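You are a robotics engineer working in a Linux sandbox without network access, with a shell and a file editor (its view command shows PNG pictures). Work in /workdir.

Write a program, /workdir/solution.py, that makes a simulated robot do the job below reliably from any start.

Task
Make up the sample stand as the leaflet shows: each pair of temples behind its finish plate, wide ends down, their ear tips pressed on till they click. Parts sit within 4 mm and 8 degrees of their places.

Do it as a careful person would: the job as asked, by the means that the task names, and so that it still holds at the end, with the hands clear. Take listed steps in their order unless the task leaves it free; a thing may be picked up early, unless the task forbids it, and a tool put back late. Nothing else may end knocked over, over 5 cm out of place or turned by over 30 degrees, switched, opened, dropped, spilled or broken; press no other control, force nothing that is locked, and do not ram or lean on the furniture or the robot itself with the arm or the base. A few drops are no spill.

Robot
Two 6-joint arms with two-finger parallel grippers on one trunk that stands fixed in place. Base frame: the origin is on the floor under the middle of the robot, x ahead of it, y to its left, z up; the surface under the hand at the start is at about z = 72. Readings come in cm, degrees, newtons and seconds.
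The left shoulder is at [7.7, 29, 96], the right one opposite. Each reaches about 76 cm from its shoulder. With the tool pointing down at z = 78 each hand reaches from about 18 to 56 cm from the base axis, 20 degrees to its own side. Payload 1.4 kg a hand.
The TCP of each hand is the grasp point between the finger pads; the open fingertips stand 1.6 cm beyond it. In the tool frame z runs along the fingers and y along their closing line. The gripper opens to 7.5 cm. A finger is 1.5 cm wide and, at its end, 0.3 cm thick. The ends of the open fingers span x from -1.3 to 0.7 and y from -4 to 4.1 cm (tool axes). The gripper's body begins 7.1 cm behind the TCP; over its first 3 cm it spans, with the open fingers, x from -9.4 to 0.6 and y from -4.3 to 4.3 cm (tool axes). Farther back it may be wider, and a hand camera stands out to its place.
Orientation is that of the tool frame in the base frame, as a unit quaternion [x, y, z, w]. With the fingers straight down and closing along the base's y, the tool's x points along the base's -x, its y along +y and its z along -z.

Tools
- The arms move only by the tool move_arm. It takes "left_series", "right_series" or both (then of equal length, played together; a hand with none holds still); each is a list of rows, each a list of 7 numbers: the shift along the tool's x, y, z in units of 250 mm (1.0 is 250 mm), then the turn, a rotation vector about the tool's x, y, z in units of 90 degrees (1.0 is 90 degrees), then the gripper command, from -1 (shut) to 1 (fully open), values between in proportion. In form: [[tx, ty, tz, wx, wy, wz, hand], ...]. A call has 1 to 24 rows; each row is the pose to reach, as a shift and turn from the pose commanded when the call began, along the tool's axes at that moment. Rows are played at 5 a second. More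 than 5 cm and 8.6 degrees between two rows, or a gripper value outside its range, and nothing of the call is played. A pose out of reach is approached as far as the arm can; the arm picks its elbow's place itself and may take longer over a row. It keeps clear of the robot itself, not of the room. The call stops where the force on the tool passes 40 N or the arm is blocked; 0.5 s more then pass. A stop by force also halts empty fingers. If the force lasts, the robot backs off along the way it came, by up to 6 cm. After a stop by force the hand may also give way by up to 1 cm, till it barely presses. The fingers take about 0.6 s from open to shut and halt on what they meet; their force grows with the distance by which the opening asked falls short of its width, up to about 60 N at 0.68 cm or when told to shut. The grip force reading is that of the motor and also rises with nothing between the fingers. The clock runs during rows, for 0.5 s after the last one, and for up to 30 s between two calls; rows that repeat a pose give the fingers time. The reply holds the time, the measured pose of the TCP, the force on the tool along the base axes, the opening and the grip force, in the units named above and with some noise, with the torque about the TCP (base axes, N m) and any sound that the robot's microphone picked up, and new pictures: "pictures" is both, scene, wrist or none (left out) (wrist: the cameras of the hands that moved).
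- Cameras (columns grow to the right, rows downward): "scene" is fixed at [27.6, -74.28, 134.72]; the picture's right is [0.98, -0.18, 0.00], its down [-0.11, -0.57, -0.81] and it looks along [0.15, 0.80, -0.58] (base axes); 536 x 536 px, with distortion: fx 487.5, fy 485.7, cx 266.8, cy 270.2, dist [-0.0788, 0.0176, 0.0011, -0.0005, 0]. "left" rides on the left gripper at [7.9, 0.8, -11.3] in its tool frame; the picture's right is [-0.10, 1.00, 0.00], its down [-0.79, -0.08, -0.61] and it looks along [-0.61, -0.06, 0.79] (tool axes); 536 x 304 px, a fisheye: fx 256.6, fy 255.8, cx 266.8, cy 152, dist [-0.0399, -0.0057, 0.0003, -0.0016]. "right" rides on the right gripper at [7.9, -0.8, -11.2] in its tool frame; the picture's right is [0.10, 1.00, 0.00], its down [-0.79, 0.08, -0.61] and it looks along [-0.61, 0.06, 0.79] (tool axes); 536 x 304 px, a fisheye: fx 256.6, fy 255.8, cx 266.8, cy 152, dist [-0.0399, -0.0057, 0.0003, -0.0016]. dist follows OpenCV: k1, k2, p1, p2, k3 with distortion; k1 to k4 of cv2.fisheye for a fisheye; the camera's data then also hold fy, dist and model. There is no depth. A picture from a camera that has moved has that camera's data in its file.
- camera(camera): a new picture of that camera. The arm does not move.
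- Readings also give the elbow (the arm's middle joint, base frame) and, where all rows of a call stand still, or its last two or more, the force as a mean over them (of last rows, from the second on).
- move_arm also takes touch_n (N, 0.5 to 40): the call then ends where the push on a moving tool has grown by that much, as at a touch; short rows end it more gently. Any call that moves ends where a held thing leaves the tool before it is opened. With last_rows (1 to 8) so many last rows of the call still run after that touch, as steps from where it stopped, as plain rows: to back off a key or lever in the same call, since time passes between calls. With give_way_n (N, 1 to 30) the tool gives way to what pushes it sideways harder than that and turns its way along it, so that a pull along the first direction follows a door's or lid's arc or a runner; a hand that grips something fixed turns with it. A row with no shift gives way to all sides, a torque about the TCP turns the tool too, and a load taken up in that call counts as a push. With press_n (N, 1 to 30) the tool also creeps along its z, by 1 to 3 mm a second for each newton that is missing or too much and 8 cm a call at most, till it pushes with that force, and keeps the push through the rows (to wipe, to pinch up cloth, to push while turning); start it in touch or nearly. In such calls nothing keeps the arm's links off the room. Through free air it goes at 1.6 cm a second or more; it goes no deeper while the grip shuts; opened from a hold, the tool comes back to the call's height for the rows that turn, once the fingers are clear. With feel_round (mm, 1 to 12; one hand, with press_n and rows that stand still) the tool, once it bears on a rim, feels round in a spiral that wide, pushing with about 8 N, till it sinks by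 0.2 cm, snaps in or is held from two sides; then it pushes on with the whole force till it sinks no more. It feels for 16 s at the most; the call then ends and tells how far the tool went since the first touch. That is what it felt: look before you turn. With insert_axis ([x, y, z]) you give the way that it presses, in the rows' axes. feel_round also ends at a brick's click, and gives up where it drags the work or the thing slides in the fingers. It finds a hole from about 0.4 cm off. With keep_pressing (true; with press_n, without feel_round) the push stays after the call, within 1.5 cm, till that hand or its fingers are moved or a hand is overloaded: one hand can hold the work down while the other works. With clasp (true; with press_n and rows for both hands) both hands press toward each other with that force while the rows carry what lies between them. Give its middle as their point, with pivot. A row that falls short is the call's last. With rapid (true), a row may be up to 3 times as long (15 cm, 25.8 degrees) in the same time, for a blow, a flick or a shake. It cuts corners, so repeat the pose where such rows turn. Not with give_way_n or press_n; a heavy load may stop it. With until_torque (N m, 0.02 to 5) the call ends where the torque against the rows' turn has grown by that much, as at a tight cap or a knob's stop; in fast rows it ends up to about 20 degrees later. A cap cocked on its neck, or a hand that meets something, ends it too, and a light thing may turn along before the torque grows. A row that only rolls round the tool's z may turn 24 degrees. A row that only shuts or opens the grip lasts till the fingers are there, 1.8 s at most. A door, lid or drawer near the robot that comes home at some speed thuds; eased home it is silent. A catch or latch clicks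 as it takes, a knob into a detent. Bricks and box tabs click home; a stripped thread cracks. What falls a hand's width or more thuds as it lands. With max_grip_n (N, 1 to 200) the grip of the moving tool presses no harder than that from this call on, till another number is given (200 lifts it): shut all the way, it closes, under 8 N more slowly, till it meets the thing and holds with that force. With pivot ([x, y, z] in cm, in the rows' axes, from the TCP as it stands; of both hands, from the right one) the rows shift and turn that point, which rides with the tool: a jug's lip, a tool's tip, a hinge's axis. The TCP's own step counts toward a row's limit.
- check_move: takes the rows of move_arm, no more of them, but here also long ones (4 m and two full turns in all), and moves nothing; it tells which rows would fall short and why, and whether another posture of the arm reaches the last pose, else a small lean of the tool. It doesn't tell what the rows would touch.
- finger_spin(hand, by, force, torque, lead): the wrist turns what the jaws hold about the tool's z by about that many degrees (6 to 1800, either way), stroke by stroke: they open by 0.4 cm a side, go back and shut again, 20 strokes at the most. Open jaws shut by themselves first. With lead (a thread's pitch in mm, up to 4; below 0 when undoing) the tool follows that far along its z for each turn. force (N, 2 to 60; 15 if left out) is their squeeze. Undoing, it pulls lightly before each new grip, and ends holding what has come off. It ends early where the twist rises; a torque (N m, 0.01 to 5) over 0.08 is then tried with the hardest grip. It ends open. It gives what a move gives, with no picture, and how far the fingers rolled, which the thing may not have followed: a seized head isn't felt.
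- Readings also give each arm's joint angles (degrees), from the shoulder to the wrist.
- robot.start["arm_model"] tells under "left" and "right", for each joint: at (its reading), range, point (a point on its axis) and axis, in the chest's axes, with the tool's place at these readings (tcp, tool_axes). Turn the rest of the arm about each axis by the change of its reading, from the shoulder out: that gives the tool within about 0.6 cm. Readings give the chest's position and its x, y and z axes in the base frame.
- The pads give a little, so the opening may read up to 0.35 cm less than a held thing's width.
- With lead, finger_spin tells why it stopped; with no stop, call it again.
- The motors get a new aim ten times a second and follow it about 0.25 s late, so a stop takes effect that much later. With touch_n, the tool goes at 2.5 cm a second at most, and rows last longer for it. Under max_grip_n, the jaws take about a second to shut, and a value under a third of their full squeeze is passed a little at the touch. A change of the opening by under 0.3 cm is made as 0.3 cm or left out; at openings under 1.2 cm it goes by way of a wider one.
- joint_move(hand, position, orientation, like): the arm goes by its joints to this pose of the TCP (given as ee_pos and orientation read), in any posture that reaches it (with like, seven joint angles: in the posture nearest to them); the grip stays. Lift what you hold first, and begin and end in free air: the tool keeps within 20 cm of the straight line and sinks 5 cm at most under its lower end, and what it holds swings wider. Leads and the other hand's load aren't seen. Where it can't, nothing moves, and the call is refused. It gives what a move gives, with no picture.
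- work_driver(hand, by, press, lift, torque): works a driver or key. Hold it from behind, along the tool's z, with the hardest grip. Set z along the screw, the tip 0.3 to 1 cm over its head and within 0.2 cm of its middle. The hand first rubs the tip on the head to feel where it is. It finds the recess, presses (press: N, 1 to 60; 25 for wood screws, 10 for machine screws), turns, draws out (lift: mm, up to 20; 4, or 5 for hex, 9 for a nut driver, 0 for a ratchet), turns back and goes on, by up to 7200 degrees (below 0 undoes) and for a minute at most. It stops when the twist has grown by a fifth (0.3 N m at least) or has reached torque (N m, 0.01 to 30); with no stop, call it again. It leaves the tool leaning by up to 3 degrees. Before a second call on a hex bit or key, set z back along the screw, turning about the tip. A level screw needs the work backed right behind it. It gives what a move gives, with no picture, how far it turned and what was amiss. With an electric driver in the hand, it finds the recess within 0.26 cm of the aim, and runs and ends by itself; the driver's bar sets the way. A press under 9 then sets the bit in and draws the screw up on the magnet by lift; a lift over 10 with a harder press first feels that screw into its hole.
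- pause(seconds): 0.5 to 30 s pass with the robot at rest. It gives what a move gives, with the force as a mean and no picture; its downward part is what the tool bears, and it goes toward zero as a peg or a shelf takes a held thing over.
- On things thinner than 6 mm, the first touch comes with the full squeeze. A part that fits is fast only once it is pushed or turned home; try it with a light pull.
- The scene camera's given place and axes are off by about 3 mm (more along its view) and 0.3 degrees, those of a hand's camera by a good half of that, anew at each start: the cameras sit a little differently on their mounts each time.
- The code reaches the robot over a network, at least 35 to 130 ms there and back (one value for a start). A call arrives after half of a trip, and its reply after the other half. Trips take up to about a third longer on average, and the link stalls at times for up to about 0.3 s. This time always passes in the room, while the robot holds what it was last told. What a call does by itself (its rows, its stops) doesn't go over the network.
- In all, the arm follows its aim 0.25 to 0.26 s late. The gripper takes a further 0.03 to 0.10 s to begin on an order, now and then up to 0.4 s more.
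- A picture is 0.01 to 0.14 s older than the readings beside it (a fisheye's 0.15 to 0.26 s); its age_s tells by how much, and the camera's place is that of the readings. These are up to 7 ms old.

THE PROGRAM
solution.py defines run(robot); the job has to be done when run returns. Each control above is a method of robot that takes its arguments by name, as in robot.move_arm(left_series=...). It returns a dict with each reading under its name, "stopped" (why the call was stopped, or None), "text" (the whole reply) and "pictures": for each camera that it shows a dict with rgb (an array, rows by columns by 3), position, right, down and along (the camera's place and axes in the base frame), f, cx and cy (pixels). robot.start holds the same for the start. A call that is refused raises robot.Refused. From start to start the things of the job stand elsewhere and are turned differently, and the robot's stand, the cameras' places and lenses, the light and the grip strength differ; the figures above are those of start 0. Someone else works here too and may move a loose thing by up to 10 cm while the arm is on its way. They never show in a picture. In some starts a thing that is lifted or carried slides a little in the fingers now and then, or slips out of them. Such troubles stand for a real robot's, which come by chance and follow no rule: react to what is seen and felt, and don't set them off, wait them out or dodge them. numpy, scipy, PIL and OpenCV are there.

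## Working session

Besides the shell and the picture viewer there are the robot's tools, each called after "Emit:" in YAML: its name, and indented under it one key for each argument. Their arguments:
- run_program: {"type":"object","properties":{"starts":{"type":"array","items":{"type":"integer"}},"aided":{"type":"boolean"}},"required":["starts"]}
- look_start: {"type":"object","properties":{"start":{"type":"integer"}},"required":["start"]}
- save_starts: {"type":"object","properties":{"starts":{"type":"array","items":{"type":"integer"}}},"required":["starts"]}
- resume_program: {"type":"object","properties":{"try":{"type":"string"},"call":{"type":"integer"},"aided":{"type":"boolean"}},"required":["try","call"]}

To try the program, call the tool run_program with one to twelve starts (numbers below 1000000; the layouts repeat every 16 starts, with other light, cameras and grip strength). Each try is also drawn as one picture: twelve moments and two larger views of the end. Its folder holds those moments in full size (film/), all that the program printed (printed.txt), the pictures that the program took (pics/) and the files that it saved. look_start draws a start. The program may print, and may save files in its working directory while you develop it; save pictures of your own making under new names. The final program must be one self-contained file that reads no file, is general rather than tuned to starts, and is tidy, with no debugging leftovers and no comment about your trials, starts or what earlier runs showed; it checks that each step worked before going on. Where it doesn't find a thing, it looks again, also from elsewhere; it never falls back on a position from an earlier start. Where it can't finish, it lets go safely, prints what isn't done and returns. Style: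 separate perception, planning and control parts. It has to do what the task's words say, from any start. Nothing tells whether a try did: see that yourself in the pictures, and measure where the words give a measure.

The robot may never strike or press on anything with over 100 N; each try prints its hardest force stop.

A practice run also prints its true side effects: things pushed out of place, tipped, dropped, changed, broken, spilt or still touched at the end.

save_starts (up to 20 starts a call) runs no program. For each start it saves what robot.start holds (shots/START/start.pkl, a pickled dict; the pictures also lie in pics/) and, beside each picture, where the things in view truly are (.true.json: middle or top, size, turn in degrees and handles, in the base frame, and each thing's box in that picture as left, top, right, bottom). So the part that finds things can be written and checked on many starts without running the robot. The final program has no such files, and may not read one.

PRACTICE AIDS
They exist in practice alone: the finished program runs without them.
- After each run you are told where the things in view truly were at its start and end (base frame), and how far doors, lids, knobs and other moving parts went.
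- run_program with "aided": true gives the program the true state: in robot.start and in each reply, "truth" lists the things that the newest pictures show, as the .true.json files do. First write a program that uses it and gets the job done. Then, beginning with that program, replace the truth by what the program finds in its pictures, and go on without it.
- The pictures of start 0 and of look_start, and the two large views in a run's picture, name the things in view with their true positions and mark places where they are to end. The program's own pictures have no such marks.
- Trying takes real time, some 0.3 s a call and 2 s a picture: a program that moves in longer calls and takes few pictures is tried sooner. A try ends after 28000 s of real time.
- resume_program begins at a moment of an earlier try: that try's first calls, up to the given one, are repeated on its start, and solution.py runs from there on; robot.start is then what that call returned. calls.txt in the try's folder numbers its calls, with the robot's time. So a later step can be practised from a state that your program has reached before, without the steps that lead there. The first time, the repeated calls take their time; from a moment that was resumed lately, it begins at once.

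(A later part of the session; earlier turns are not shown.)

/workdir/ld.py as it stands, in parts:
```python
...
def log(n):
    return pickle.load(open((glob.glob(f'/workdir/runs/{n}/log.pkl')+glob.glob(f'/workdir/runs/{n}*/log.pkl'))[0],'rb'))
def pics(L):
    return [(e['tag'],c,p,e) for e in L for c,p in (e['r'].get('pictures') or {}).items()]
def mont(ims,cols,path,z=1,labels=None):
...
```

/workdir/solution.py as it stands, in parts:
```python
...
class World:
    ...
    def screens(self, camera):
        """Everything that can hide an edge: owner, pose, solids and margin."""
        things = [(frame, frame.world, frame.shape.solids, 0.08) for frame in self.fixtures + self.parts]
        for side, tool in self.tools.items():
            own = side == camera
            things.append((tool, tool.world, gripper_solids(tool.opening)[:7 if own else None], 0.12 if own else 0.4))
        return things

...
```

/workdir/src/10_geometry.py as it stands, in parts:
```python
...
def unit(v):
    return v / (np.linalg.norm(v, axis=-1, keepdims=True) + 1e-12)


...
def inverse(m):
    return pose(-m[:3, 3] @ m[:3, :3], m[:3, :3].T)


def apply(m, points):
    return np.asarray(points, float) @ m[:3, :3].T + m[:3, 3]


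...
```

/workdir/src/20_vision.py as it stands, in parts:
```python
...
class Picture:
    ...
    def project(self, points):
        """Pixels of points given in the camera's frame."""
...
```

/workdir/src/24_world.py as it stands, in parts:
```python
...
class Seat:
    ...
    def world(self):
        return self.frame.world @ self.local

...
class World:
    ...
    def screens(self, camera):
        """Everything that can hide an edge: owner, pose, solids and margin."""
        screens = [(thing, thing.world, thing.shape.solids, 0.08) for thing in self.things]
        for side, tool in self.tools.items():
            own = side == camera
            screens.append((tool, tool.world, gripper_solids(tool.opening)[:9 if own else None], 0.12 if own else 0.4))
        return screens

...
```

```bash
cd /workdir; cat src/26_search.py src/30_planning.py src/40_control.py
```

```text
# ======================================================================================
# Perception: searching the table
# ======================================================================================

CELL = 0.35
TABLE_GRID = np.stack(np.meshgrid(np.arange(12, 100, CELL), np.arange(-48, 54, CELL), [TABLE], indexing="ij"), -1)[:, :, 0]


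class TopView:
    """A picture laid out over the table, at any height."""

    def __init__(self, world, picture):
        self.world, self.picture = world, picture
        clear = np.ones(picture.rgb.shape[:2], np.uint8)
        for owner, place, solids, _ in world.screens(picture.name):
            if owner not in world.parts:
                for solid in solids:
                    points = solid.points
                    pixels = world.pixels(picture, apply(place, np.reshape((points[:, None] + points) / 2, (-1, 3))))
                    cv2.fillConvexPoly(clear, cv2.convexHull(pixels.astype(np.int32)), 0)
        self.clear = cv2.erode(clear, np.ones((3, 3)))

    def evidence(self, height, measure):
        """A measure of the colours seen at a height; not a number where they are hidden."""
        pixels = self.world.pixels(self.picture, TABLE_GRID + height * Z).astype(np.float32)
        shown = self.picture.inside(pixels) & (cv2.remap(self.clear, pixels, None, cv2.INTER_NEAREST) > 0)
        return np.where(shown, measure(self.picture.at(pixels)), np.nan).astype(np.float32)

    def colour(self, height, name):
        return self.evidence(height, lambda colours: likeness(colours, name))


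def patch(length, depth, y=0):
    """Points that fill a rectangle."""
    return np.reshape(np.stack(np.meshgrid(np.arange(-length / 2, length / 2 + 0.01, CELL / 2),
                                           y + np.arange(-depth / 2, depth / 2 + 0.01, CELL / 2)), -1), (-1, 2))


def border(length, depth, width):
    """Points around a rectangle."""
    points = patch(length + 2 * width, depth + 2 * width)
    return points[(np.abs(points) > (length / 2 + 0.2, depth / 2 + 0.2)).any(1)]


def stand_clues(view):
    """Clues are a map of evidence, points of the thing at which to take its mean, and a weight."""
    tan = np.minimum(view.colour(0.4, "tan"), view.colour(LOWER_TIER, "tan"))
    return [(np.nan_to_num(tan, nan=0.4), patch(*STAND_SIZE), 1), (np.nan_to_num(tan), border(*STAND_SIZE, 2), -1)]


def leaflet_clues(view):
    clues = []
    for height in (1.0, 7.0):
        white = np.nan_to_num(view.colour(height, "white"), nan=0.3)
        clues += [(white, patch(41, 1.2, 0.58 * height), 0.5), (white, patch(46, 1, 0.58 * height)[[0, 4, -5, -1]], -0.15)]
    return clues + [(np.nan_to_num(view.colour(0, "grey")) - np.nan_to_num(view.colour(0, "white")), patch(42, 1.5, -1.3), 0.4)]


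def rack_clues(view, kind, parts):
    length, depth, height = kind.rack_size
    light = np.nan_to_num(view.evidence(height, lambda c: np.clip(c[..., 0], -0.1, 0.3) / 0.3 * likeness(c, "grey")))
    clues = [(light, patch(length, depth), 0.4), (light, border(length, depth, 1.2), -0.4)]
    heights = np.linspace(height + 0.7, min(RACK_FLOOR + kind.length - 0.4, 8), 5)
    columns = {}
    for name in set(kind.colours):
        column = np.mean([np.nan_to_num(view.colour(z, name)) for z in heights], 0)
        columns[name] = cv2.dilate(column - cv2.blur(column, (9, 9)), np.ones((3, 3) if kind is TEMPLE else (1, 1)))
    columns[None] = np.max(list(columns.values()), 0)
    footprint = patch(kind.width - 0.6, 0) if kind is PLATE else np.zeros((1, 2))
    for colour in {part.colour for part in parts}:
        points = [footprint + part.seat.local[:2, 3] for part in parts if part.colour == colour]
        clues.append((columns[colour], np.vstack(points), 1.5 * len(points) / len(kind.holes)))
    return clues


def best_places(clues, headings, count):
    """The likeliest poses on the table, each with its score."""
    best, heading_of = np.full(TABLE_GRID.shape[:2], -np.inf), np.zeros(TABLE_GRID.shape[:2])
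    for angle in headings:
        score = 0
        for evidence, points, weight in clues:
            cells = np.round(points @ about(2, angle)[:2, :2].T / CELL).astype(int)
            reach = np.abs(cells).max(0)
            kernel = np.zeros(2 * reach + 1, np.float32)
            np.add.at(kernel, tuple((cells + reach).T), weight / len(cells))
            score = score + cv2.filter2D(evidence, -1, kernel, borderType=cv2.BORDER_CONSTANT)
        heading_of[score > best] = angle
        best = np.maximum(best, score)
    places = []
    for _ in range(count):
        cell = np.unravel_index(np.argmax(best), best.shape)
        places.append((best[cell], pose(TABLE_GRID[cell], about(2, heading_of[cell]))))
        best[np.linalg.norm(TABLE_GRID - TABLE_GRID[cell], axis=2) < 1.8] = -np.inf
    return places


def candidates(world, picture, fixture):
    """Poses that a fixture may have, going by one picture, each with a score."""
    view = TopView(world, picture)
    if fixture is world.stand:
        return best_places(stand_clues(view), range(-180, 0, 3), 1)
    if fixture is world.leaflet:
        return best_places(leaflet_clues(view), range(-135, -44, 3), 1)
    return best_places(rack_clues(view, fixture.kind, world.contents(fixture)), range(-180, 0, 3), 3)
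# ======================================================================================
# Planning
# ======================================================================================

PAD = np.array([-0.3, 0, 0.5])
ARM_MARGIN = 2.5
PARK = {side: np.array([-45, 18, 83, 78, 90, 0.0]) for side in SIDES}


def link_spheres(world, side, joints):
    """The links from the elbow to the wrist, as centres and radii."""
    tool = world.tools[side]
    points = apply(tool.parent.world, chain(side, joints + tool.offsets)[1])
    centres = np.vstack([np.linspace(points[2], points[3], 7), points[4]])
    return np.column_stack([centres, np.full(len(centres), 4.2)])


class Room:
    """The obstacles for one arm; with alone, the other arm is taken to be out of the way."""

    def __init__(self, world, side, without=(), alone=False):
        self.world, self.side = world, side
        things = [(frame.shape, frame.world) for frame in world.things
                  if frame not in without and frame.parent is not world.tools[side]]
        self.points = np.vstack([np.column_stack([apply(place, shape.spheres[:, :3]), shape.spheres[:, 3]])
                                 for shape, place in things] + [np.zeros((0, 4))])
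        self.solids = [(solid, inverse(place)) for shape, place in things for solid in shape.solids]
        if not alone:
            other = world.tools[OTHER[side]]
            hand = apply(other.world, np.vstack(gripper_pieces(other.opening)))
            spheres = np.vstack([link_spheres(world, other.side, other.joints), np.pad(hand, ((0, 0), (0, 1)))])
            self.points = np.vstack([self.points, spheres + (0, 0, 0, ARM_MARGIN)])
            self.solids += [(solid, inverse(other.world)) for solid in gripper_solids(other.opening)]

    def hand_clearance(self, place, opening, limit=2.5):
        """The gap between the gripper and anything else, up to a limit."""
        local = apply(inverse(place), self.points[:, :3])
        gap = limit
        for solid in gripper_solids(opening):
            reach = gap + self.points[:, 3:]
            near = ((local > solid.points.min(0) - reach) & (local < solid.points.max(0) + reach)).all(1)
            gap = min(gap, apply(place, solid.points)[:, 2].min() - TABLE,
                      np.min(solid.distance(local[near]) - self.points[near, 3], initial=limit))
        return gap

    def load_clearance(self, shape, place):
        points = apply(place, shape.spheres[:, :3])
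        gaps = [solid.distance(apply(back, points)) for solid, back in self.solids] + [points[:, 2] - TABLE]
        return (np.min(gaps, 0) - shape.spheres[:, 3]).min()

    def clearance(self, joints, opening, load=None):
        place = self.world.tool_at(self.side, joints)
        links = link_spheres(self.world, self.side, joints)
        gaps = cdist(links[:, :3], self.points[:, :3]) - links[:, 3:] - self.points[:, 3]
        gap = min(self.hand_clearance(place, opening), np.min(gaps, initial=np.inf), (links[:, 2] - links[:, 3]).min() - TABLE)
        if load:
            gap = min(gap, self.load_clearance(load.shape, place @ load.local))
        return gap


class Grasp:
    """How a hand holds a part: the tool's pose in the part's frame, and the opening on the way to it."""

    def __init__(self, kind, side, yaw, pitch):
        self.side, self.yaw, self.pitch = side, yaw, pitch
        self.by_edges = yaw % 180 == 90
        rotation = about(2, yaw) @ about(1, -pitch) @ POINTING_DOWN
        self.tool = pose(-rotation @ PAD, rotation)
        finger_end = apply(self.tool, [(0.6, 0, 1.6), (-0.55, 0, 1.6), (-1.5, 0, 0.7)])[:, 2].min()
        self.depth = {TEMPLE: 2.6, TIP: 2.2, PLATE: 1.15}[kind]
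        self.tool = raised(self.tool, kind.length - self.depth - finger_end)
        self.span = ({TEMPLE: 0.37}.get(kind, kind.width) if self.by_edges else kind.thickness)
        self.opening = self.span + (0.8 if kind is PLATE and self.by_edges else 1.5)

    def __str__(self):
        return f"{self.side} hand, yaw {self.yaw}, pitch {self.pitch}"


def stance_cost(room, place, opening, rise):
    """How awkward it is to work with the tool at this pose and up to rise above it; inf if it can't be done."""
    joints = [room.world.joints_to(room.side, raised(place, height)) for height in (0, rise)]
    spare = min(joint_room(q) for q in joints)
    if spare < 3.5:
        return np.inf
    gap = room.hand_clearance(place, opening)
    if gap > 0.15:
        gap = min(gap, *(room.hand_clearance(raised(place, share * rise), opening) for share in (0.5, 1)))
    if gap <= 0.15:
        return np.inf
    return 6 / spare + 0.6 / gap + 8 / (joints[0][2] - 20)


HALF_TURN = pose(rotation=about(2, 180))


def transfer_options(world, part, goal, origin=None, without=()):
    """Ways to take a part to a goal, best first: cost, grasp and the part's pose at the goal."""
    origin = part.world if origin is None else origin
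    goals = [goal] if part.kind is PLATE else [goal, goal @ HALF_TURN]
    options = []
    for side in SIDES:
        room = Room(world, side, [part, *without], alone=True)
        for yaw, pitch in itertools.product((0, 90, 180, 270), range(-40, 76, 4)):
            grasp = Grasp(part.kind, side, yaw, pitch)
            if joint_room(world.joints_to(side, origin @ grasp.tool)) < 3.5:
                continue
            placing, best = min((stance_cost(room, end @ grasp.tool, grasp.opening, 5), i) for i, end in enumerate(goals))
            if placing < np.inf:
                cost = placing + stance_cost(room, origin @ grasp.tool, grasp.opening, 4.5) + ((pitch - 15) / 40) ** 2
                if cost < np.inf:
                    options.append((cost, grasp, goals[best]))
    return sorted(options, key=lambda option: option[0])


def line_to(world, side, start, end, spacing=1.0):
    """Joint angles along a straight move of the tool, or None if it leaves the arm's reach."""
    shift, spin = end[:3, 3] - start[:3, 3], turn_of(end @ inverse(start))
    count = int(np.ceil(max(np.linalg.norm(shift) / spacing, np.linalg.norm(spin) / 5, 1)))
    path = [world.joints_to(side, pose(start[:3, 3] + share * shift, turn(share * spin) @ start[:3, :3]))
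            for share in np.arange(1, count + 1) / count]
    return path if min(joint_room(q) for q in path) > 0.5 else None


def route(room, start, goal, opening, load=None):
    """Joint way points from start to goal that keep clear of everything, or None."""
    world, side = room.world, room.side
    ends = [(world.tool_at(side, q)[:3, 3], room.clearance(q, opening, load)) for q in (start, goal)]

    def wanted(joints):
        point = world.tool_at(side, joints)[:3, 3]
        return min(2.2, *(gap - 0.15 + 0.22 * max(np.linalg.norm(point - end) - 1.5, 0) for end, gap in ends))

    def free(a, b):
        shares = np.linspace(0, 1, 2 + int(np.abs(b - a).max() / 1.5))[1:]
        steps = [a + share * (b - a) for share in shares]
        return all(room.clearance(q, opening, load) >= wanted(q) for q in steps[::6] + steps)

    def above(joints, height):
        for retreat in (0, 0.3, 0.7, 1.2):
            place = raised(world.tool_at(side, joints), height)
            place[:2, 3] += retreat * height * unit(shoulder(side)[:2] - place[:2, 3])
            lifted = world.joints_to(side, place)
            if joint_room(lifted) > 2:
                return lifted
        return joints

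    if free(start, goal):
        return [goal]
    rises = [[q for q in (above(end, height) for height in (3, 6, 10, 15, 21)) if free(end, q)] or [end]
             for end in (start, goal)]
    pairs = sorted(itertools.product(*rises), key=lambda pair: np.abs(np.diff([start, *pair, goal], axis=0)).max(1).sum())
    for first, last in pairs:
        if free(first, last):
            return [first, last, goal]
    random = np.random.default_rng(0)
    for _ in range(150):
        first, last = pairs[random.integers(len(pairs))]
        middle = above((first + last) / 2, 8) + random.normal(0, 14, 6)
        if joint_room(middle) > 2 and free(first, middle) and free(middle, last):
            return [first, middle, last, goal]
    return None


def viewpoint(room, target, distance, swing=0):
    """Joint angles from which the hand's camera has the target in the clear part of its picture, or None."""
    offset = target - shoulder(room.side)
    for pitch in range(0, 75, 3):
        rotation = about(2, np.degrees(np.arctan2(offset[1], offset[0])) + swing) @ about(1, -pitch) @ POINTING_DOWN
        eye = target - distance * rotation @ about(1, -24) @ Z
        joints = room.world.joints_to(room.side, pose(eye - rotation @ CAMERA_MOUNT[room.side][:3, 3], rotation))
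        if joint_room(joints) > 5 and room.clearance(joints, 7.5) > 2.4:
            return joints
    return None



def vantage(room, points, subjects, rival):
    """Joint angles from which the hand's camera sees points clear of all but the subjects, or None.

    The view should cross the one from the rival eye, so that the two together tell depth.
    """
    world, target = room.world, points.mean(0)
    options = []
    for azimuth, elevation, distance in itertools.product(range(-180, 180, 6), (18, 28, 38, 50), (21, 26, 32, 39)):
        rotation = about(2, azimuth) @ about(1, elevation - 62) @ POINTING_DOWN
        sight = rotation @ about(1, -28) @ Z
        eye = target - distance * sight
        joints = world.joints_to(room.side, pose(eye - rotation @ CAMERA_MOUNT[room.side][:3, 3], rotation))
        if joint_room(joints) > 5:
            crossing = abs(np.cross(unit(sight * (1, 1, 0)), unit((target - rival) * (1, 1, 0)))[2])
            travel = np.abs(joints - world.tools[room.side].joints).max()
            options.append((distance / 25 / (crossing + 0.01) + elevation / 150 + travel / 250, eye, joints))
    screens = [(inverse(place), solids, owner) for owner, place, solids, _ in world.screens(room.side)
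               if owner not in subjects and owner is not world.tools[room.side]]

    def hidden(eye):
        beyond = points + 8 * unit(points - eye)
        return sum(np.any([solid.hides(apply(back, eye), apply(back, beyond if slim else points), 0.25 * slim)
                           for solid in solids], 0)
                   for back, solids, owner in screens for slim in [isinstance(owner.shape, Rod)]).astype(bool).mean()

    best, least = None, np.inf
    for cost, eye, joints in sorted(options, key=lambda option: option[0]):
        if cost >= least:
            break
        if room.clearance(joints, 7.5) > 2.4:
            cost += 4 * hidden(eye)
            if cost < least:
                best, least = joints, cost
    return best
# ======================================================================================
# Control
# ======================================================================================

# Friction makes a moving joint trail its aim, and weight makes it sag. A joint stays put under a
# short pulse of its aim up to a threshold (first row: downward in angle), and follows a share of the rest.
LAG = np.array([0.32, 1.42, 0.83, 0.88, 0.66, 0.58])
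SAG = np.array([0, 0.18, 0.18, 0, 0, 0])
PULSE_THRESHOLD = np.array([[0.55, 2.6, 1.5, 1.8, 0.5, 0.85], [0.55, 2.1, 1.25, 1.25, 0.5, 0.85]])
PULSE_SHARE = np.array([0.27, 0.55, 0.8, 0.7, 0.25, 0.35])
SMALLEST_STEP = np.array([0.03, 0.3, 0.15, 0.15, 0.05, 0.08])
LARGEST_PULSE = np.array([0.4, 0.9, 0.8, 0.8, 0.45, 0.5])
STEP_SCATTER = np.array([0.04, 0.22, 0.14, 0.14, 0.05, 0.09])
STIFFNESS = np.radians([80, 80, 80, 10, 10, 10])  # N m for each degree


class Trouble(Exception):
    """A step did not work."""


class Arm:
    """Moves one arm in joint angles, making up for its friction."""

    def __init__(self, robot, world, side):
        self.robot, self.world, self.side = robot, world, side
        self.tool = world.tools[side]
        self.threshold = PULSE_THRESHOLD.copy()
        self.opening = 7.5
        self.take_in(robot.start)
        self.aim = self.tool.joints

    @property
    def joints(self):
        return self.tool.joints

    def take_in(self, reply):
        self.reply = reply
        side = self.side
        read = pose(reply[side + "_ee_pos"], Rotation.from_quat(reply[side + "_orientation"]).as_matrix())
        joints = np.delete(reply[side + "_joint angles"], 2)
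        tool = forward(side, joints)
        gap = np.r_[read[:3, 3] - tool[:3, 3], turn_of(read @ inverse(tool))]
        weights = np.array([60] * 3 + [12] * 3)
        model = np.vstack([weights[:, None] * jacobian(side, joints, tool[:3, 3]), 20 * np.eye(6)])
        self.world.read_joints(side, joints + np.linalg.lstsq(model, np.r_[weights * gap, np.zeros(6)], rcond=None)[0])
        self.tool.opening = max(reply[side + "_grip_width"], 0)

    def play(self, aims, picture=False, **options):
        """Sends rows of joint aims, putting in more where they lie too far apart."""
        rows, last = [], self.aim
        for aim in np.clip(aims, JOINT_RANGE[:, 0] - (0, 0, 5, 0, 0, 0), JOINT_RANGE[:, 1]):
            move = inverse(forward(self.side, last)) @ forward(self.side, aim)
            count = int(max(np.linalg.norm(move[:3, 3]) / 4.7, np.linalg.norm(turn_of(move)) / 8.2)) + 1
            rows += list(np.linspace(last, aim, count + 1)[1:])
            last = aim
        batches = np.array_split(rows, int(np.ceil(len(rows) / 24)))
        for batch in batches:
            back = inverse(forward(self.side, self.aim))
            moves = [back @ forward(self.side, aim) for aim in batch]
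            series = [np.r_[move[:3, 3] / 25, turn_of(move) / 90, self.opening / 3.75 - 1].tolist() for move in moves]
            wanted = {"pictures": "wrist"} if picture and batch is batches[-1] else {}
            self.take_in(self.robot.move_arm(**{self.side + "_series": series}, **wanted, **options))
            self.aim = batch[-1]
            if self.reply["stopped"]:
                self.aim = self.joints
                raise Trouble(f"the {self.side} arm was stopped: {self.reply['stopped']}")

    def follow(self, way_points, speed=3.8, picture=False):
        """Moves through joint way points, speed cm a row at most, and comes to rest on the last."""
        points = np.array([self.joints, *way_points])
        places = [forward(self.side, q) for q in points]
        moves = [inverse(a) @ b for a, b in zip(places, places[1:])]
        lengths = [max(np.linalg.norm(move[:3, 3]), np.linalg.norm(turn_of(move)) / 1.9) + 1e-6 for move in moves]
        along = np.r_[0, np.cumsum(lengths)]
        count = int(np.ceil(along[-1] / speed + 0.7))
        pace = np.ones(count)
        pace[[0, -1]] = 0.6
        stations = np.r_[0, np.cumsum(pace)] / pace.sum() * along[-1]
        path = np.column_stack([np.interp(stations, along, angles) for angles in points.T])
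        aims, resting, lead = [], path[0].copy(), np.zeros(6)
        for joints in path[1:]:
            moved = np.abs(joints - resting) > 0.25 * LAG
            lead = np.where(moved, np.sign(joints - resting) * LAG, lead)
            resting = np.where(moved, joints, resting)
            aims.append(joints + lead - SAG)
        self.play(aims + [aims[-1]] * 2 + [path[-1] - SAG], picture)

    def step(self, change, picture=False):
        """A small move: held aims for the joints that go far, pulses for the others."""
        start, way = self.joints, np.sign(change)
        far = np.abs(change) > LARGEST_PULSE
        index = (way > 0).astype(int), np.arange(6)
        held = change + way * LAG
        pulse = way * self.threshold[index] + change / PULSE_SHARE
        rows = [0 * change, np.where(far, held, pulse)] + [np.where(far, held, change)] * (3 if far.any() else 0) + [change]
        self.play(start - SAG + rows, picture)
        missed = way * (change - (self.joints - start))
        self.threshold[index] += np.where(far, 0, np.clip(0.4 * missed / PULSE_SHARE, -0.2, 0.2))

    def home_in(self, goal, scale, tries=8):
        """Steps until scale @ (goal - joints) is under 1 in size. Gives that size."""
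        for attempt in range(tries + 1):
            gap = scale @ (goal - self.joints)
            if np.linalg.norm(gap) < 1 or attempt == tries:
                break
            change = best_step(scale, gap)
            if not change.any():
                break
            self.step(change)
        return np.linalg.norm(gap)

    def set_opening(self, opening, picture=False):
        self.opening = opening
        self.play([self.joints - SAG] * 3, picture)


def best_step(scale, gap):
    """The joint step that is expected to leave the least of a scaled gap; few joints scatter less."""
    best, least = np.zeros(6), gap @ gap
    for chosen in itertools.product((False, True), repeat=6):
        chosen = np.array(chosen)
        columns = scale[:, chosen]
        change = np.zeros(6)
        change[chosen] = np.linalg.solve(columns.T @ columns + 0.05 * np.eye(chosen.sum()), columns.T @ gap)
        change = np.sign(change) * np.maximum(np.abs(change), SMALLEST_STEP)
        scatter = chosen * (0.6 * STEP_SCATTER + 0.1 * np.minimum(np.abs(change), 1))
        cost = ((gap - scale @ change) ** 2).sum() + ((scale * scatter) ** 2).sum()
        if cost < least:
            best, least = change, cost
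    return best
```

```bash
cd /workdir; cat dev/hand0.py dev/dbg.py dev/e8.py dev/e9.py t8.py lib.py ld.py fake.py
```

```text
def weights(side,q,point,flat,up,tilt):
    return np.diag(1/np.array([flat,flat,up,tilt,tilt,tilt*1.5]))@jacobian(side,q,point)
class Hand:
    def __init__(s,robot,W,side):
        s.robot,s.W,s.side=robot,W,side;s.arm=Arm(robot,W,side);s.tool=W.tools[side];s.load=None;s.n=0
    def look(s,frames=(),widths=(22,5),tag='',watch=None):
        W=s.W;r=s.robot.camera(camera=s.side);pic=W.receive(s.side,r['pictures'][s.side]);T0=s.tool.world
        fr=W.landmarks()+[f for f in frames if f not in W.landmarks()]
        sup=W.fit(pic,fr,widths);s.pic=pic
        allsup=np.concatenate([v[1] for v in sup.values()]) if sup else np.zeros(1)
        print(' look',s.side[0],tag,'n',len(allsup),'sup %.2f'%allsup.mean(),'moved',10*(s.tool.world[:3,3]-T0[:3,3]),['%.2f'%sup[f][1].mean() for f in frames if f in sup],true_of(r,watch,W) if watch else '')
        cv2.imwrite('o%s%03d_%s.png'%(s.side[0],s.n,tag),overlay(W,pic,fr)[...,::-1]);s.n+=1
        return sup
    def park(s):
        T=forward(s.side,PARK[s.side])
        s.arm.take_in(s.robot.joint_move(hand=s.side,position=T[:3,3].tolist(),orientation=Rotation.from_matrix(T[:3,:3]).as_quat().tolist()));s.arm.aim=PARK[s.side]
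    def travel(s,q):
        op=s.arm.opening if s.load is None else 1
        if Room(s.W,s.side).clearance(q,op,s.load)<Room(s.W,s.side,alone=True).clearance(q,op,s.load)-.01: s.other.travel(PARK[s.other.side])
        way=route(Room(s.W,s.side),s.arm.joints,q,op,s.load)
        s.arm.follow(way)
    def settle(s,goal,point,flat=.06,up=.2,tilt=1.5,tries=8):
        q=s.W.joints_to(s.side,goal);n=s.robot.n
        e=s.arm.home_in(q,weights(s.side,q,apply(forward(s.side,q),point),flat,up,tilt),tries)
        print(' settle',s.robot.n-n,'steps e %.1f'%e,'miss mm',10*(apply(s.tool.world,point)-apply(goal,point)),'rot',turn_of(s.tool.world@inverse(goal)))
    def line(s,goal,speed=1.0):
        s.arm.follow(line_to(s.W,s.side,s.tool.world,goal),speed)
        print(' line miss mm',10*(s.tool.world[:3,3]-goal[:3,3]),'rot',turn_of(s.tool.world@inverse(goal)),'F',s.arm.reply[s.side+'_wrist_force'])
    def register(s):
        W=s.W;s.arm.set_opening(7.5)
        q=viewpoint(Room(W,s.side),W.stand.world[:3,3]+3*Z,24);s.travel(q)
        r=s.robot.camera(camera=s.side);pic=W.receive(s.side,r['pictures'][s.side])
        if s.n==0: W.calibrate_mount(pic)
        g=W.belief.covariance.copy();W.fit(pic,[W.stand],(50,));W.belief.covariance=g
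        s.look(widths=(20,8,3),tag='reg')
    def pick(s,part,grasp):
        W=s.W;s.arm.set_opening(grasp.opening);at=lambda h:raised(part.world@grasp.tool,h)
        s.travel(W.joints_to(s.side,at(grasp.depth+2)))
        mates=[p for p in W.parts if p.parent is part.parent and p is not part]
        s.look([part]+mates,tag='hover',watch=part)
        s.line(at(grasp.depth+.6));s.look([part]+mates,tag='low',watch=part);s.settle(at(grasp.depth+.6),PAD,.12,.4,2)
        s.line(at(0));s.look([part],tag='at',watch=part);s.settle(at(0),PAD,.06,.15,1.2)
        s.look([part],tag='at2',watch=part)
        s.arm.set_opening(0);s.arm.set_opening(0);print(' width',s.arm.reply[s.side+'_grip_width'],s.arm.reply[s.side+'_grip_force'])
        W.belief.doubt(part,(.01,.01,0,1.5,1.5,2) if part.kind is TEMPLE else (.03,.03,.01,.7,.7,1))
        s.look([part],tag='shut',watch=part)
        W.belief.reparent(part,s.tool);s.load=part
        print(' in hand',part.local[:3,3],turn_of(part.local@grasp.tool),'plan',inverse(grasp.tool)[:3,3])
        s.line(raised(s.tool.world,4.),.8)
        W.belief.doubt(part,(.03,.03,.03,.3,.3,.3))
        s.look([part],tag='lifted',watch=part)
        print(' in hand',part.local[:3,3],turn_of(part.local@grasp.tool),' width',s.arm.reply[s.side+'_grip_width'])
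    def place(s,goal,depth,extra=()):
        W=s.W;part=s.load;at=lambda h:raised(goal()@inverse(part.local),h);end=lambda:part.local[:3,3];o=s.other
        s.travel(W.joints_to(s.side,at(2.)))
        W.belief.doubt_about(part,s.tool.world@pose(PAD),(.2,.03,.2,.5,3,1))
        s.look([part,*extra],tag='over',watch=part)
        p=goal()[:3,3];pts=p+np.outer(np.linspace(-2.5,3,8) if extra else np.linspace(.2,3,6),Z)
        q=vantage(Room(W,o.side),pts,[part,*extra[:1]],W.cameras[s.side].world[:3,3]);o.travel(q)
        def both(tag):
            for t in extra[:1]: W.belief.doubt(t,(0,0,0,.5,.5,0))
            W.belief.doubt_about(part,s.tool.world@pose(PAD),(.02,.01,.02,.1,.3,.1))
            o.look([part,*extra],tag=tag,watch=extra[0] if extra else part);s.look([part,*extra],tag=tag,watch=part)
            print('  rel mm',10*(part.world[:3,3]-goal()[:3,3]),'in hand',part.local[:3,3])
        both('over')
        s.line(at(.6));s.settle(at(.4),end(),.08,.15,1.5)
        both('low');s.settle(at(.3),end(),.05,.12,1.5);both('low2')
        for h in (-.1,-.5):
            s.settle(at(h),end(),.05,.12,1.5,1)
        both('in');s.both=both
        s.line(at(-depth),.6)
        both('down')
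    def release(s,opening):
        W=s.W;part=s.load
        s.arm.set_opening(opening);W.belief.reparent(part,W.stand);s.load=None
        W.belief.doubt(part,(.03,.03,.3,1.5,1.5,1))
        s.look([part],tag='open',watch=part)
        s.line(raised(s.tool.world,4.));s.look([part],tag='clear',watch=part)
        print(' on stand',part.local[:3,3],turn_of(part.local))
def which(robot):
    for t in robot.start['truth']:
        for i,l in enumerate(LAYOUTS):
            if t['name']=='sample stand' and np.hypot(*(np.array(t['centre'][:2])-l['stand'][:2]))<.15: return i
import pickle,time
np.set_printoptions(precision=2,suppress=True,linewidth=200)
LOG=[]
REPLAY=globals().get('REPLAY')
class Rec:
    def __init__(s,robot):
        s.old=pickle.load(open(REPLAY[0],'rb'))[:REPLAY[1]+1] if REPLAY else []
        s._r=robot;s.start=s.old[0]['r'] if s.old else robot.start;s.Refused=robot.Refused;s.tag='';s.n=0;LOG.append(dict(tag='start',r=s.start,call='start',kw={}))
    def __getattr__(s,name):
        def f(**kw):
            s.n+=1
            if s.n<len(s.old):
                e=s.old[s.n];assert e['call']==name,(s.n,name,e['call']);r=e['r']
                if s.n==len(s.old)-1: print('LIVE')
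            else: r=getattr(s._r,name)(**kw)
            LOG.append(dict(tag=s.tag,call=name,kw=kw,r=r));return r
        return f
def save(): pickle.dump(LOG,open('log.pkl','wb'))
TEM=[('gold',-1.6,2),('gold',1.6,-2),('nickel',-4.8,-2),('nickel',4.8,2),('copper',4.8,-2),('copper',-4.8,2),('black',1.6,2),('black',-1.6,-2)]
TIPS=[('brown',-1.6,-2),('brown',1.6,2),('blue',-4.8,2),('blue',4.8,-2),('green',-4.8,-2),('green',-1.6,2),('red',1.6,-2),('red',4.8,2)]
PLA=[('gold',-2.7,2),('nickel',-2.7,-2),('copper',2.7,2),('black',2.7,-2)]
def from_layout(W,lay):
    P=lambda k:pose((*lay[k][:2],72),about(2,lay[k][2]))
    W.add_fixture(None,P('stand'),[.05,.05,0,0,0,.3])
    for kind,k,tab in((TEMPLE,'temple',TEM),(TIP,'tip',TIPS),(PLATE,'plate',PLA)):
        W.add_fixture(kind,P(k),[.05,.05,0,0,0,.3])
        for p in W.parts:
            if p.kind is kind: p.colour=[n for n,x,y in tab if abs(x-p.local[0,3])+abs(y-p.local[1,3])<.1][0]
def overlay(W,pic,frames,z=2):
    im=cv2.resize(pic.rgb,None,fx=z,fy=z,interpolation=cv2.INTER_CUBIC);cam=W.cameras[pic.name];scr=W.screens(pic.name)
    for f in frames:
        v=W.belief.visible_edges(pic,cam,f,scr)
        if not len(v['kind']): continue
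        sh,w=edge_candidates(pic,v['pixels'],v['normals'],v['half'],v['kind'],f.colour,np.full(len(v['kind']),2.5));s=(w*np.exp(-.5*(sh/.8)**2)).max(1)
        for p,w,k in zip(v['pixels'],s,v['kind']): cv2.circle(im,tuple(((p+.5)*z*16-8).astype(int)),26 if k==END else 11,(0,255,0) if w>.2 else (255,0,255),-1,cv2.LINE_AA,4)
    return im[::-1,::-1] if pic.fisheye else im
def true_of(r,part,W=None):
    c=apply(part.world,[0,0,part.kind.length/2]);T=[t for t in r.get('truth',[]) if part.colour in t['name'] and part.kind.name in t['name']]
    if not T: return 'not listed'
    t=min(T,key=lambda t:np.linalg.norm(c-t['centre']));S=[t for t in r['truth'] if t['name']=='sample stand']
    if S and W: c=c+np.array(S[0]['centre'])-W.stand.world[:3,3]-1.9*Z
    return 'true-est %s tilt %s (%.1f) yaw %s (%.0f) z %s'%(np.array(t['centre'])-c,t['tilt'],np.degrees(np.arccos(min(1,part.world[2,2]))),t['yaw'],heading(part.world),t['foot_top_z'][0])
def run(robot):
    robot=Rec(robot);W=World();H={h:Hand(robot,W,h) for h in SIDES}
    for h in SIDES: H[h].other=H[OTHER[h]]
    try:
        from_layout(W,LAYOUTS[which(robot)])
        for h in H.values(): h.park()
        H['right'].register();H['right'].travel(PARK['right'])
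        h=H['left'];h.register();T=[]
        for dx in (-1.6,1.6):
            mouth=pose((COLUMN['gold']+dx,2.55,UPPER_TIER))
            opts=[(o,p) for p in W.parts if p.kind is TEMPLE and p.colour=='gold' and p.parent is not W.stand for o in transfer_options(W,p,raised(W.stand.world@mouth,-1.8)) if o[1].side=='left']
            (c,g,end),p=min(opts,key=lambda o:o[0][0]);print(p,g,c)
            m=inverse(W.stand.world)@raised(end,1.8)
            h.pick(p,g);h.place(lambda:W.stand.world@m,1.7);h.release(g.opening);T.append(p);h.other.look([p],tag='clear',watch=p);print(' on stand',p.local[:3,3],turn_of(p.local))
        print('MARK',robot.n)
        for t in T:
            top=lambda:pose(apply(t.world,(0,0,10.4)),about(2,heading(t.world)))
            opts=[(o,p) for p in W.parts if p.kind is TIP and p.colour=='brown' and p.parent is W.racks[TIP] for o in transfer_options(W,p,raised(top(),-3),without=[t]) if o[1].side=='left']
            (c,g,end),p=min(opts,key=lambda o:o[0][0]);print(p,g,c)
            flip=pose(rotation=about(2,heading(end)-heading(t.world)))
            h.pick(p,g);h.place(lambda:top()@flip,1.2,[t]+[u for u in T if u is not t])
            base=h.tool.world
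            for k in range(1,8):
                h.line(raised(base,-.5*k),.5);print(h.arm.reply['text'][-150:] if 'click' in h.arm.reply['text'] else '',end='')
                if h.tool.world[2,3]-base[2,3]+.5*k>.45: break
            h.both('blocked')
            for F in (8,12,16,20,24,28) if k<7 else ():
                q=h.arm.joints;J=jacobian('left',q+h.tool.offsets,apply(inverse(h.tool.parent.world),t.world[:3,3]))
                dq=np.degrees(J[2])*(-F/100)/STIFFNESS
                h.arm.play([q-SAG+np.sign(dq)*LAG*np.minimum(1,abs(dq)/LAG)+dq*k for k in (.3,.6,1,1,1,1)]);r=h.arm.reply
                print('press',F,'dq',dq,'moved',10*(apply(forward('left',h.arm.joints),p.local[:3,3])-apply(forward('left',q),p.local[:3,3])),'F',r.get('left_mean force'),'joints',h.arm.joints-q,[k for k in r if not k.startswith(('left','right','chest'))][3:])
                h.arm.play([h.arm.joints-SAG]*2)
                h.both('pressed')
                if 'click' in r['text']: print(r['text']);break
            h.release(g.opening);break
    finally: save()
def run(robot):
    robot=Rec(robot);W=World();A={h:Arm(robot,W,h) for h in SIDES}
    try:
        for h in SIDES:
            for i,(p,pitch) in enumerate((((40,14,103),8),((27,22,99),0),((50,20,103),20))):
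                T=pose(np.array(p)*(1,-MIRROR[h],1),about(1,-pitch)@POINTING_DOWN);q=joints_for(h,T)
                if i==0:
                    A[h].take_in(robot.joint_move(hand=h,position=T[:3,3].tolist(),orientation=Rotation.from_matrix(T[:3,:3]).as_quat().tolist()));A[h].aim=q;A[h].set_opening(7.5)
                else: A[h].follow([q])
                robot.tag='ABC'[i];robot.camera(camera=h)
    finally: save()
from lib import *
import time
for s in (21,22,25,11,4,26):
    L=log('018_start%d'%s);lay=LAYOUTS[s%16]
    for t,h,p,e in pics(L)[3:]:
        if t=='C': continue
        W=World()
        for k in SIDES: W.read_joints(k,PARK[k])
        pic=W.receive(h,p);W.balance(pic);out=[];t0=time.time()
        for f,k in ((W.stand,'stand'),(W.leaflet,None),(W.racks[TEMPLE],'temple'),(W.racks[TIP],'tip'),(W.racks[PLATE],'plate')):
            c=candidates(W,pic,f);sc,T=c[0];d=np.r_[T[:2,3],heading(T)]-(lay[k] if k else 0)
            if k: d[2]=(d[2]+90)%180-90
            out.append('%s %.2f%s (%.0f %.0f %.0f)'%(f.name[:3],sc,'/%.2f'%c[1][0] if len(c)>1 else '',*d))
        print(s,h[0],t,' | '.join(out))
print(time.time()-t0)
import glob
from ld import *
for _f in sorted(glob.glob('/workdir/src/*.py'))+['/workdir/dev/dbg.py','/workdir/dev/layouts.py']: exec(compile(open(_f).read(),_f,'exec'))
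import pickle,numpy as np,cv2,glob
np.set_printoptions(precision=2,suppress=True,linewidth=200)
def log(n):
    return pickle.load(open((glob.glob(f'/workdir/runs/{n}/log.pkl')+glob.glob(f'/workdir/runs/{n}*/log.pkl'))[0],'rb'))
def pics(L):
    return [(e['tag'],c,p,e) for e in L for c,p in (e['r'].get('pictures') or {}).items()]
def mont(ims,cols,path,z=1,labels=None):
    ims=[cv2.resize(i,None,fx=z,fy=z,interpolation=cv2.INTER_CUBIC) if z!=1 else i.copy() for i in ims]
    if labels:
        for i,l in zip(ims,labels): cv2.putText(i,str(l),(4,16),0,0.55,(255,255,0),1,cv2.LINE_AA)
    h=max(i.shape[0] for i in ims);w=max(i.shape[1] for i in ims)
    ims=[np.pad(i,((0,h-i.shape[0]),(0,w-i.shape[1]),(0,0))) for i in ims]
    while len(ims)%cols: ims.append(np.zeros_like(ims[0]))
    cv2.imwrite('/workdir/v/'+path,np.vstack([np.hstack(ims[i:i+cols]) for i in range(0,len(ims),cols)])[...,::-1])
"""dry-run robot: exact kinematics with deadband, blank pictures"""
import pickle,numpy as np,sys,os,copy
from scipy.spatial.transform import Rotation
S={};exec(compile(open('/workdir/solution.py').read(),'solution.py','exec'),S)
class Fake:
    class Refused(Exception): pass
    def __init__(s,n):
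        import json
        s.start=pickle.load(open(f'/workdir/shots/{n}/start.pkl','rb'));s.start['truth']=json.load(open(f'/workdir/shots/{n}/pics/000_scene.true.json'))['things']
        s.q={h:np.delete(s.start[h+'_joint angles'],2) for h in S['SIDES']};s.cmd={h:S['forward'](h,s.q[h]) for h in s.q};s.w={h:7.5 for h in s.q};s.t=0
    def reply(s):
        r=dict(stopped=None,text='',pictures={},clock=s.t,truth=s.start['truth'])
        for h,q in s.q.items():
            T=S['forward'](h,q);r[h+'_ee_pos']=T[:3,3].tolist();r[h+'_orientation']=Rotation.from_matrix(T[:3,:3]).as_quat().tolist();r[h+'_joint angles']=np.insert(q,2,0).tolist()
            r[h+'_grip_width']=max(s.w[h],.3);r[h+'_grip_force']=0;r[h+'_wrist_force']=[0,0,0];r[h+'_moment']=[0,0,0]
        return r
    def move_arm(s,**kw):
        for h in s.q:
            rows=kw.get(h+'_series')
            if not rows: continue
            assert len(rows)<=24;base=s.cmd[h]
            for r in rows:
                T=base@S['pose'](np.array(r[:3])*25,S['turn'](np.array(r[3:6])*90));d=S['inverse'](s.cmd[h])@T
                assert np.linalg.norm(d[:3,3])<=5 and np.linalg.norm(S['turn_of'](d))<=8.6 and -1<=r[6]<=1
                s.cmd[h]=T;a=S['joints_for'](h,T);s.w[h]=(r[6]+1)*3.75;s.t+=.2
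                if a is None: print('short');continue
                g=a+S['SAG']-s.q[h];s.q[h]=s.q[h]+np.sign(g)*np.maximum(abs(g)-S['LAG'],0)*np.where(abs(g)>4*S['LAG'],1,.6)
        s.t+=.5;return s.reply()
    def joint_move(s,hand,position,orientation,like=None):
        s.cmd[hand]=S['pose'](position,Rotation.from_quat(orientation).as_matrix());s.q[hand]=S['joints_for'](hand,s.cmd[hand]);return s.reply()
    def pause(s,seconds): s.t+=seconds;return s.reply()
    def camera(s,camera):
        p=dict(s.start['pictures'][camera])
        if camera in s.q:
            T=S['forward'](camera,s.q[camera])@S['CAMERA_MOUNT'][camera];p.update(position=T[:3,3],right=T[:3,0],down=T[:3,1],along=T[:3,2],rgb=np.full_like(p['rgb'],100))
        return dict(pictures={camera:p},text='',truth=s.start['truth'])
os.makedirs('/tmp/fake',exist_ok=True);os.chdir('/tmp/fake');S['run'](Fake(int(sys.argv[1])))
```

```bash
cd /workdir; python - <<'E'
s=open('src/24_world.py').read()
s=s.replace("[:9 if own else None]","[:7 if own else None]")
open('src/24_world.py','w').write(s)
s=open('src/26_search.py').read()
old=s[s.index("        for owner, place, solids, _ in world.screens(picture.name):"):s.index("        self.clear = cv2.erode")]
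new='''        back = inverse(world.cameras[picture.name].world)
        for owner, place, solids, _ in world.screens(picture.name):
            for solid in [] if owner in world.parts else solids:
                points = apply(back @ place, np.reshape((solid.points[:, None] + solid.points) / 2, (-1, 3)))
                ahead = points[unit(points)[:, 2] > 0.3]
                if len(ahead):
                    cv2.fillConvexPoly(clear, cv2.convexHull(picture.project(ahead).astype(np.int32)), 0)
'''
s=s.replace(old,new)
open('src/26_search.py','w').write(s)
E
time python t8.py
```

```text
21 l A sta 0.59 (1 2 1) | lea 0.84 (80 0 -84) | tem 0.97/0.77 (-0 1 3) | ear 0.97/0.72 (2 1 2) | pla 0.67/0.62 (-15 44 -44)
21 l B sta 0.54 (-1 3 4) | lea 0.57 (53 -6 -51) | tem 1.00/0.82 (-0 2 0) | ear 0.77/0.59 (1 3 5) | pla 0.67/0.64 (-15 43 -65)
21 r A sta 0.44 (5 13 -50) | lea 0.84 (85 -4 -135) | tem 0.67/0.60 (-3 -37 -21) | ear 1.13/0.84 (2 1 2) | pla 0.50/0.48 (-20 5 16)
21 r B sta 0.41 (13 -8 85) | lea 0.78 (52 37 -120) | tem 0.69/0.67 (3 2 -57) | ear 1.04/0.76 (1 1 -1) | pla 0.62/0.59 (-20 10 -47)
22 l A sta 0.61 (-2 2 -1) | lea 1.07 (61 11 -81) | tem 0.85/0.64 (-2 2 -2) | ear 0.67/0.57 (-2 3 -3) | pla 0.58/0.55 (-17 3 9)
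22 l B sta 0.71 (-3 2 -1) | lea 0.79 (83 -35 -45) | tem 0.92/0.81 (-4 1 -5) | ear 0.60/0.51 (-4 4 -3) | pla 0.69/0.69 (-4 47 -87)
22 r A sta 0.70 (1 1 -4) | lea 1.06 (66 9 -78) | tem 0.65/0.56 (1 1 -5) | ear 0.45/0.40 (-0 1 -6) | pla 0.54/0.44 (-1 0 0)
22 r B sta 0.66 (0 0 -1) | lea 0.96 (79 42 -135) | tem 0.67/0.62 (2 -1 -32) | ear 1.09/0.83 (-0 0 -3) | pla 0.48/0.48 (-13 2 -69)
25 l A sta 0.78 (-1 -0 2) | lea 0.96 (69 15 -81) | tem 0.83/0.79 (-2 -1 -1) | ear 1.17/0.86 (-1 -0 1) | pla 0.63/0.61 (-18 -3 23)
25 l B sta 0.67 (-1 0 2) | lea 0.65 (69 13 -84) | tem 0.83/0.77 (-13 -49 5) | ear 1.04/0.74 (-1 0 1) | pla 0.77/0.74 (-15 1 26)
25 r A sta 0.74 (0 -1 -1) | lea 0.92 (72 8 -84) | tem 0.74/0.59 (-12 -50 5) | ear 1.29/0.96 (-0 -0 -2) | pla 0.56/0.49 (-17 -1 -28)
25 r B sta 0.74 (-0 -2 -1) | lea 0.91 (49 36 -114) | tem 0.66/0.64 (-13 -52 -4) | ear 0.93/0.80 (-1 -2 -2) | pla 0.63/0.59 (-17 -1 89)
11 l A sta 0.78 (-1 3 -1) | lea 1.16 (57 -1 -84) | tem 0.45/0.44 (6 -47 20) | ear 0.29/0.29 (52 41 -56) | pla 0.65/0.54 (-1 5 5)
11 l B sta 0.72 (-3 4 -1) | lea 0.82 (79 -36 -45) | tem 0.96/0.75 (-3 2 -1) | ear 0.52/0.47 (8 44 -38) | pla 0.62/0.56 (-8 54 89)
11 r A sta 0.68 (3 3 -1) | lea 1.04 (63 -1 -84) | tem 0.62/0.57 (55 -46 -85) | ear 0.36/0.31 (12 46 -41) | pla 0.72/0.53 (2 3 2)
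11 r B sta 0.50 (2 10 -43) | lea 0.79 (85 36 -135) | tem 0.65/0.49 (-9 -40 41) | ear 1.13/0.85 (1 2 1) | pla 0.57/0.49 (-16 12 32)
4 l A sta 0.67 (0 -1 1) | lea 0.85 (76 10 -135) | tem 0.99/0.80 (-1 -0 1) | ear 0.92/0.73 (1 -1 2) | pla 0.64/0.64 (-19 -4 6)
4 l B sta 0.49 (0 -0 1) | lea 0.50 (39 27 -96) | tem 1.04/0.84 (-1 0 4) | ear 0.88/0.68 (1 -1 2) | pla 0.74/0.68 (-16 -1 24)
4 r A sta 0.69 (1 1 1) | lea 0.92 (74 -1 -78) | tem 0.76/0.65 (-4 -50 10) | ear 1.25/0.87 (0 0 2) | pla 0.62/0.58 (-20 -4 -9)
4 r B sta 0.48 (3 -1 -17) | lea 0.94 (49 36 -114) | tem 0.66/0.61 (-5 -51 -2) | ear 0.86/0.81 (0 0 2) | pla 0.64/0.56 (-17 -0 78)
26 l A sta 0.75 (-0 1 -1) | lea 1.01 (64 9 -87) | tem 0.81/0.77 (-11 -49 -17) | ear 1.19/0.88 (-1 2 1) | pla 0.68/0.64 (-19 -2 19)
26 l B sta 0.53 (-1 1 -1) | lea 0.65 (54 20 -45) | tem 0.80/0.77 (-12 -49 -11) | ear 1.03/0.75 (-2 2 1) | pla 0.71/0.66 (-15 -1 22)
26 r A sta 0.55 (1 2 -4) | lea 1.01 (66 10 -87) | tem 0.54/0.54 (43 15 -29) | ear 0.89/0.78 (-0 1 -2) | pla 0.52/0.49 (-14 0 1)
26 r B sta 0.51 (-0 3 -13) | lea 0.97 (80 41 -135) | tem 0.67/0.64 (-9 -50 -14) | ear 1.20/0.91 (-0 1 -2) | pla 0.54/0.50 (-16 -1 -35)
3.959909677505493
real	1m28.773s
user	1m27.026s
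sys	0m1.859s
```

```bash
cd /workdir; python - <<'E'
from ld import *
ims=[];lab=[]
for s in (21,22,11):
    L=log('018_start%d'%s)
    for t,h,p,e in pics(L)[3:]:
        if t!='C': ims.append(np.ascontiguousarray(p['rgb'][::-1,::-1]));lab.append('%d %s %s'%(s,h,t))
mont(ims,3,'a.png',1,lab)
print(ims[0].shape)
E
cat dev/layouts.py | head -c 1500; cat shots/0/pics/000_scene.true.json | head -c 1800
```

```text
(304, 536, 3)
LAYOUTS=[{'stand': (53.5, 2.6, -85.0), 'temple': (44.19, 27.78, -67.0), 'tip': (37.94, -23.8, -56.0), 'plate': (59.17, -24.4, -84.0)}, {'stand': (48.6, 8.2, -96.0), 'temple': (45.18, 32.15, -77.0), 'tip': (34.58, -14.51, -97.0), 'plate': (53.85, -16.47, -56.0)}, {'stand': (47.5, 1.9, -78.0), 'temple': (49.31, 26.84, -85.0), 'tip': (45.3, -22.41, -82.0), 'plate': (58.6, -23.4, -109.0)}, {'stand': (52.1, 5.8, -90.0), 'temple': (49.48, 31.65, -85.0), 'tip': (40.75, -19.09, -98.0), 'plate': (53.83, -18.8, -114.0)}, {'stand': (52.0, -3.5, -103.0), 'temple': (47.23, 21.5, -121.0), 'tip': (43.49, -29.15, -113.0), 'plate': (62.2, -28.32, -84.0)}, {'stand': (64.0, 3.4, -85.0), 'temple': (48.96, 20.24, -75.0), 'tip': (44.35, -18.66, -98.0), 'plate': (66.25, -22.05, -115.0)}, {'stand': (41.4, 1.5, 163.0), 'temple': (49.1, 24.3, -94.0), 'tip': (37.58, -17.27, -78.0), 'plate': (51.1, -18.5, -90.0)}, {'stand': (61.1, 1.8, -89.0), 'temple': (41.81, 26.77, -93.0), 'tip': (49.46, -12.74, -95.0), 'plate': (62.15, -23.4, -73.0)}, {'stand': (63.2, -2.8, -85.0), 'temple': (49.7, 21.1, -86.0), 'tip': (47.91, -17.8, -67.0), 'plate': (65.85, -29.55, -71.0)}, {'stand': (51.6, 12.2, 52.0), 'temple': (57.53, 36.65, -104.0), 'tip': (46.49, -12.51, -103.0), 'plate': (63.15, -12.7, -77.0)}, {'stand': (48.1, 7.1, -47.0), 'temple': (49.14, 33.1, -106.0), 'tip': (40.16, -17.87, -118.0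), 'plate': (56.15, -16.5, -88.0)}, {'stand': (43.9, -3.6, -83.0), 'temple': (38.25, 23.06, -101.0), 'tip': (28.29, -18.79, -6{"time_s": 0.0, "things": [{"name": "sample stand", "centre": [53.5, 2.6, 73.9], "size": [29.2, 10.4, 3.8], "yaw": -85.0, "tilt": 0, "foot_top_z": [72.0, 75.8], "box": [301, 248, 378, 339]}, {"name": "gold finish plate", "centre": [60.9, -21.5, 74.8], "size": [4.0, 0.3, 3.2], "yaw": -84.0, "tilt": 0, "foot_top_z": [73.2, 76.4], "box": [396, 341, 412, 368]}, {"name": "gold temple", "centre": [45.3, 30.0, 78.4], "size": [0.6, 0.2, 10.4], "yaw": -67.0, "tilt": 2, "foot_top_z": [73.2, 83.6], "box": [259, 185, 261, 200]}, {"name": "gold temple", "centre": [42.9, 25.5, 78.4], "size": [0.6, 0.2, 10.4], "yaw": -67.0, "tilt": 2, "foot_top_z": [73.2, 83.6], "box": [252, 195, 256, 227]}, {"name": "nickel finish plate", "centre": [56.9, -21.9, 74.8], "size": [4.0, 0.3, 3.2], "yaw": -84.0, "tilt": 0, "foot_top_z": [73.2, 76.4], "box": [376, 347, 391, 374]}, {"name": "nickel temple", "centre": [40.7, 31.5, 78.4], "size": [0.6, 0.2, 10.4], "yaw": -67.0, "tilt": 2, "foot_top_z": [73.2, 83.6], "box": [240, 184, 242, 216]}, {"name": "nickel temple", "centre": [47.8, 24.1, 78.4], "size": [0.6, 0.2, 10.4], "yaw": -67.0, "tilt": 2, "foot_top_z": [73.2, 83.6]}, {"name": "copper finish plate", "centre": [61.4, -26.9, 74.8], "size": [4.0, 0.3, 3.2], "yaw": -84.0, "tilt": 0, "foot_top_z": [73.2, 76.4], "box": [413, 364, 430, 392]}, {"name": "copper temple", "centre": [44.1, 22.5, 78.4], "size": [0.6, 0.2, 10.4], "yaw": -67.0, "tilt": 2, "foot_top_z": [73.2, 83.6]}, {"name": "copper temple", "centre": [44.1, 32.9, 78.4], "size": [0.6, 0.2, 10.4], "yaw": -67.0, "tilt": 2, "foot_top_z": [73.2, 83.6], "box": [252, 181, 254, 201]}, {"name": "black finish plate", "centre": [57.5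, -27.3, 74.8], "size": [4.0, 0.3, 3.2], "yaw": -84.0, "tilt": 0, "foot_top_z": [73.2, 76.4], "box": [391, 369, 408, 398]}, 
```

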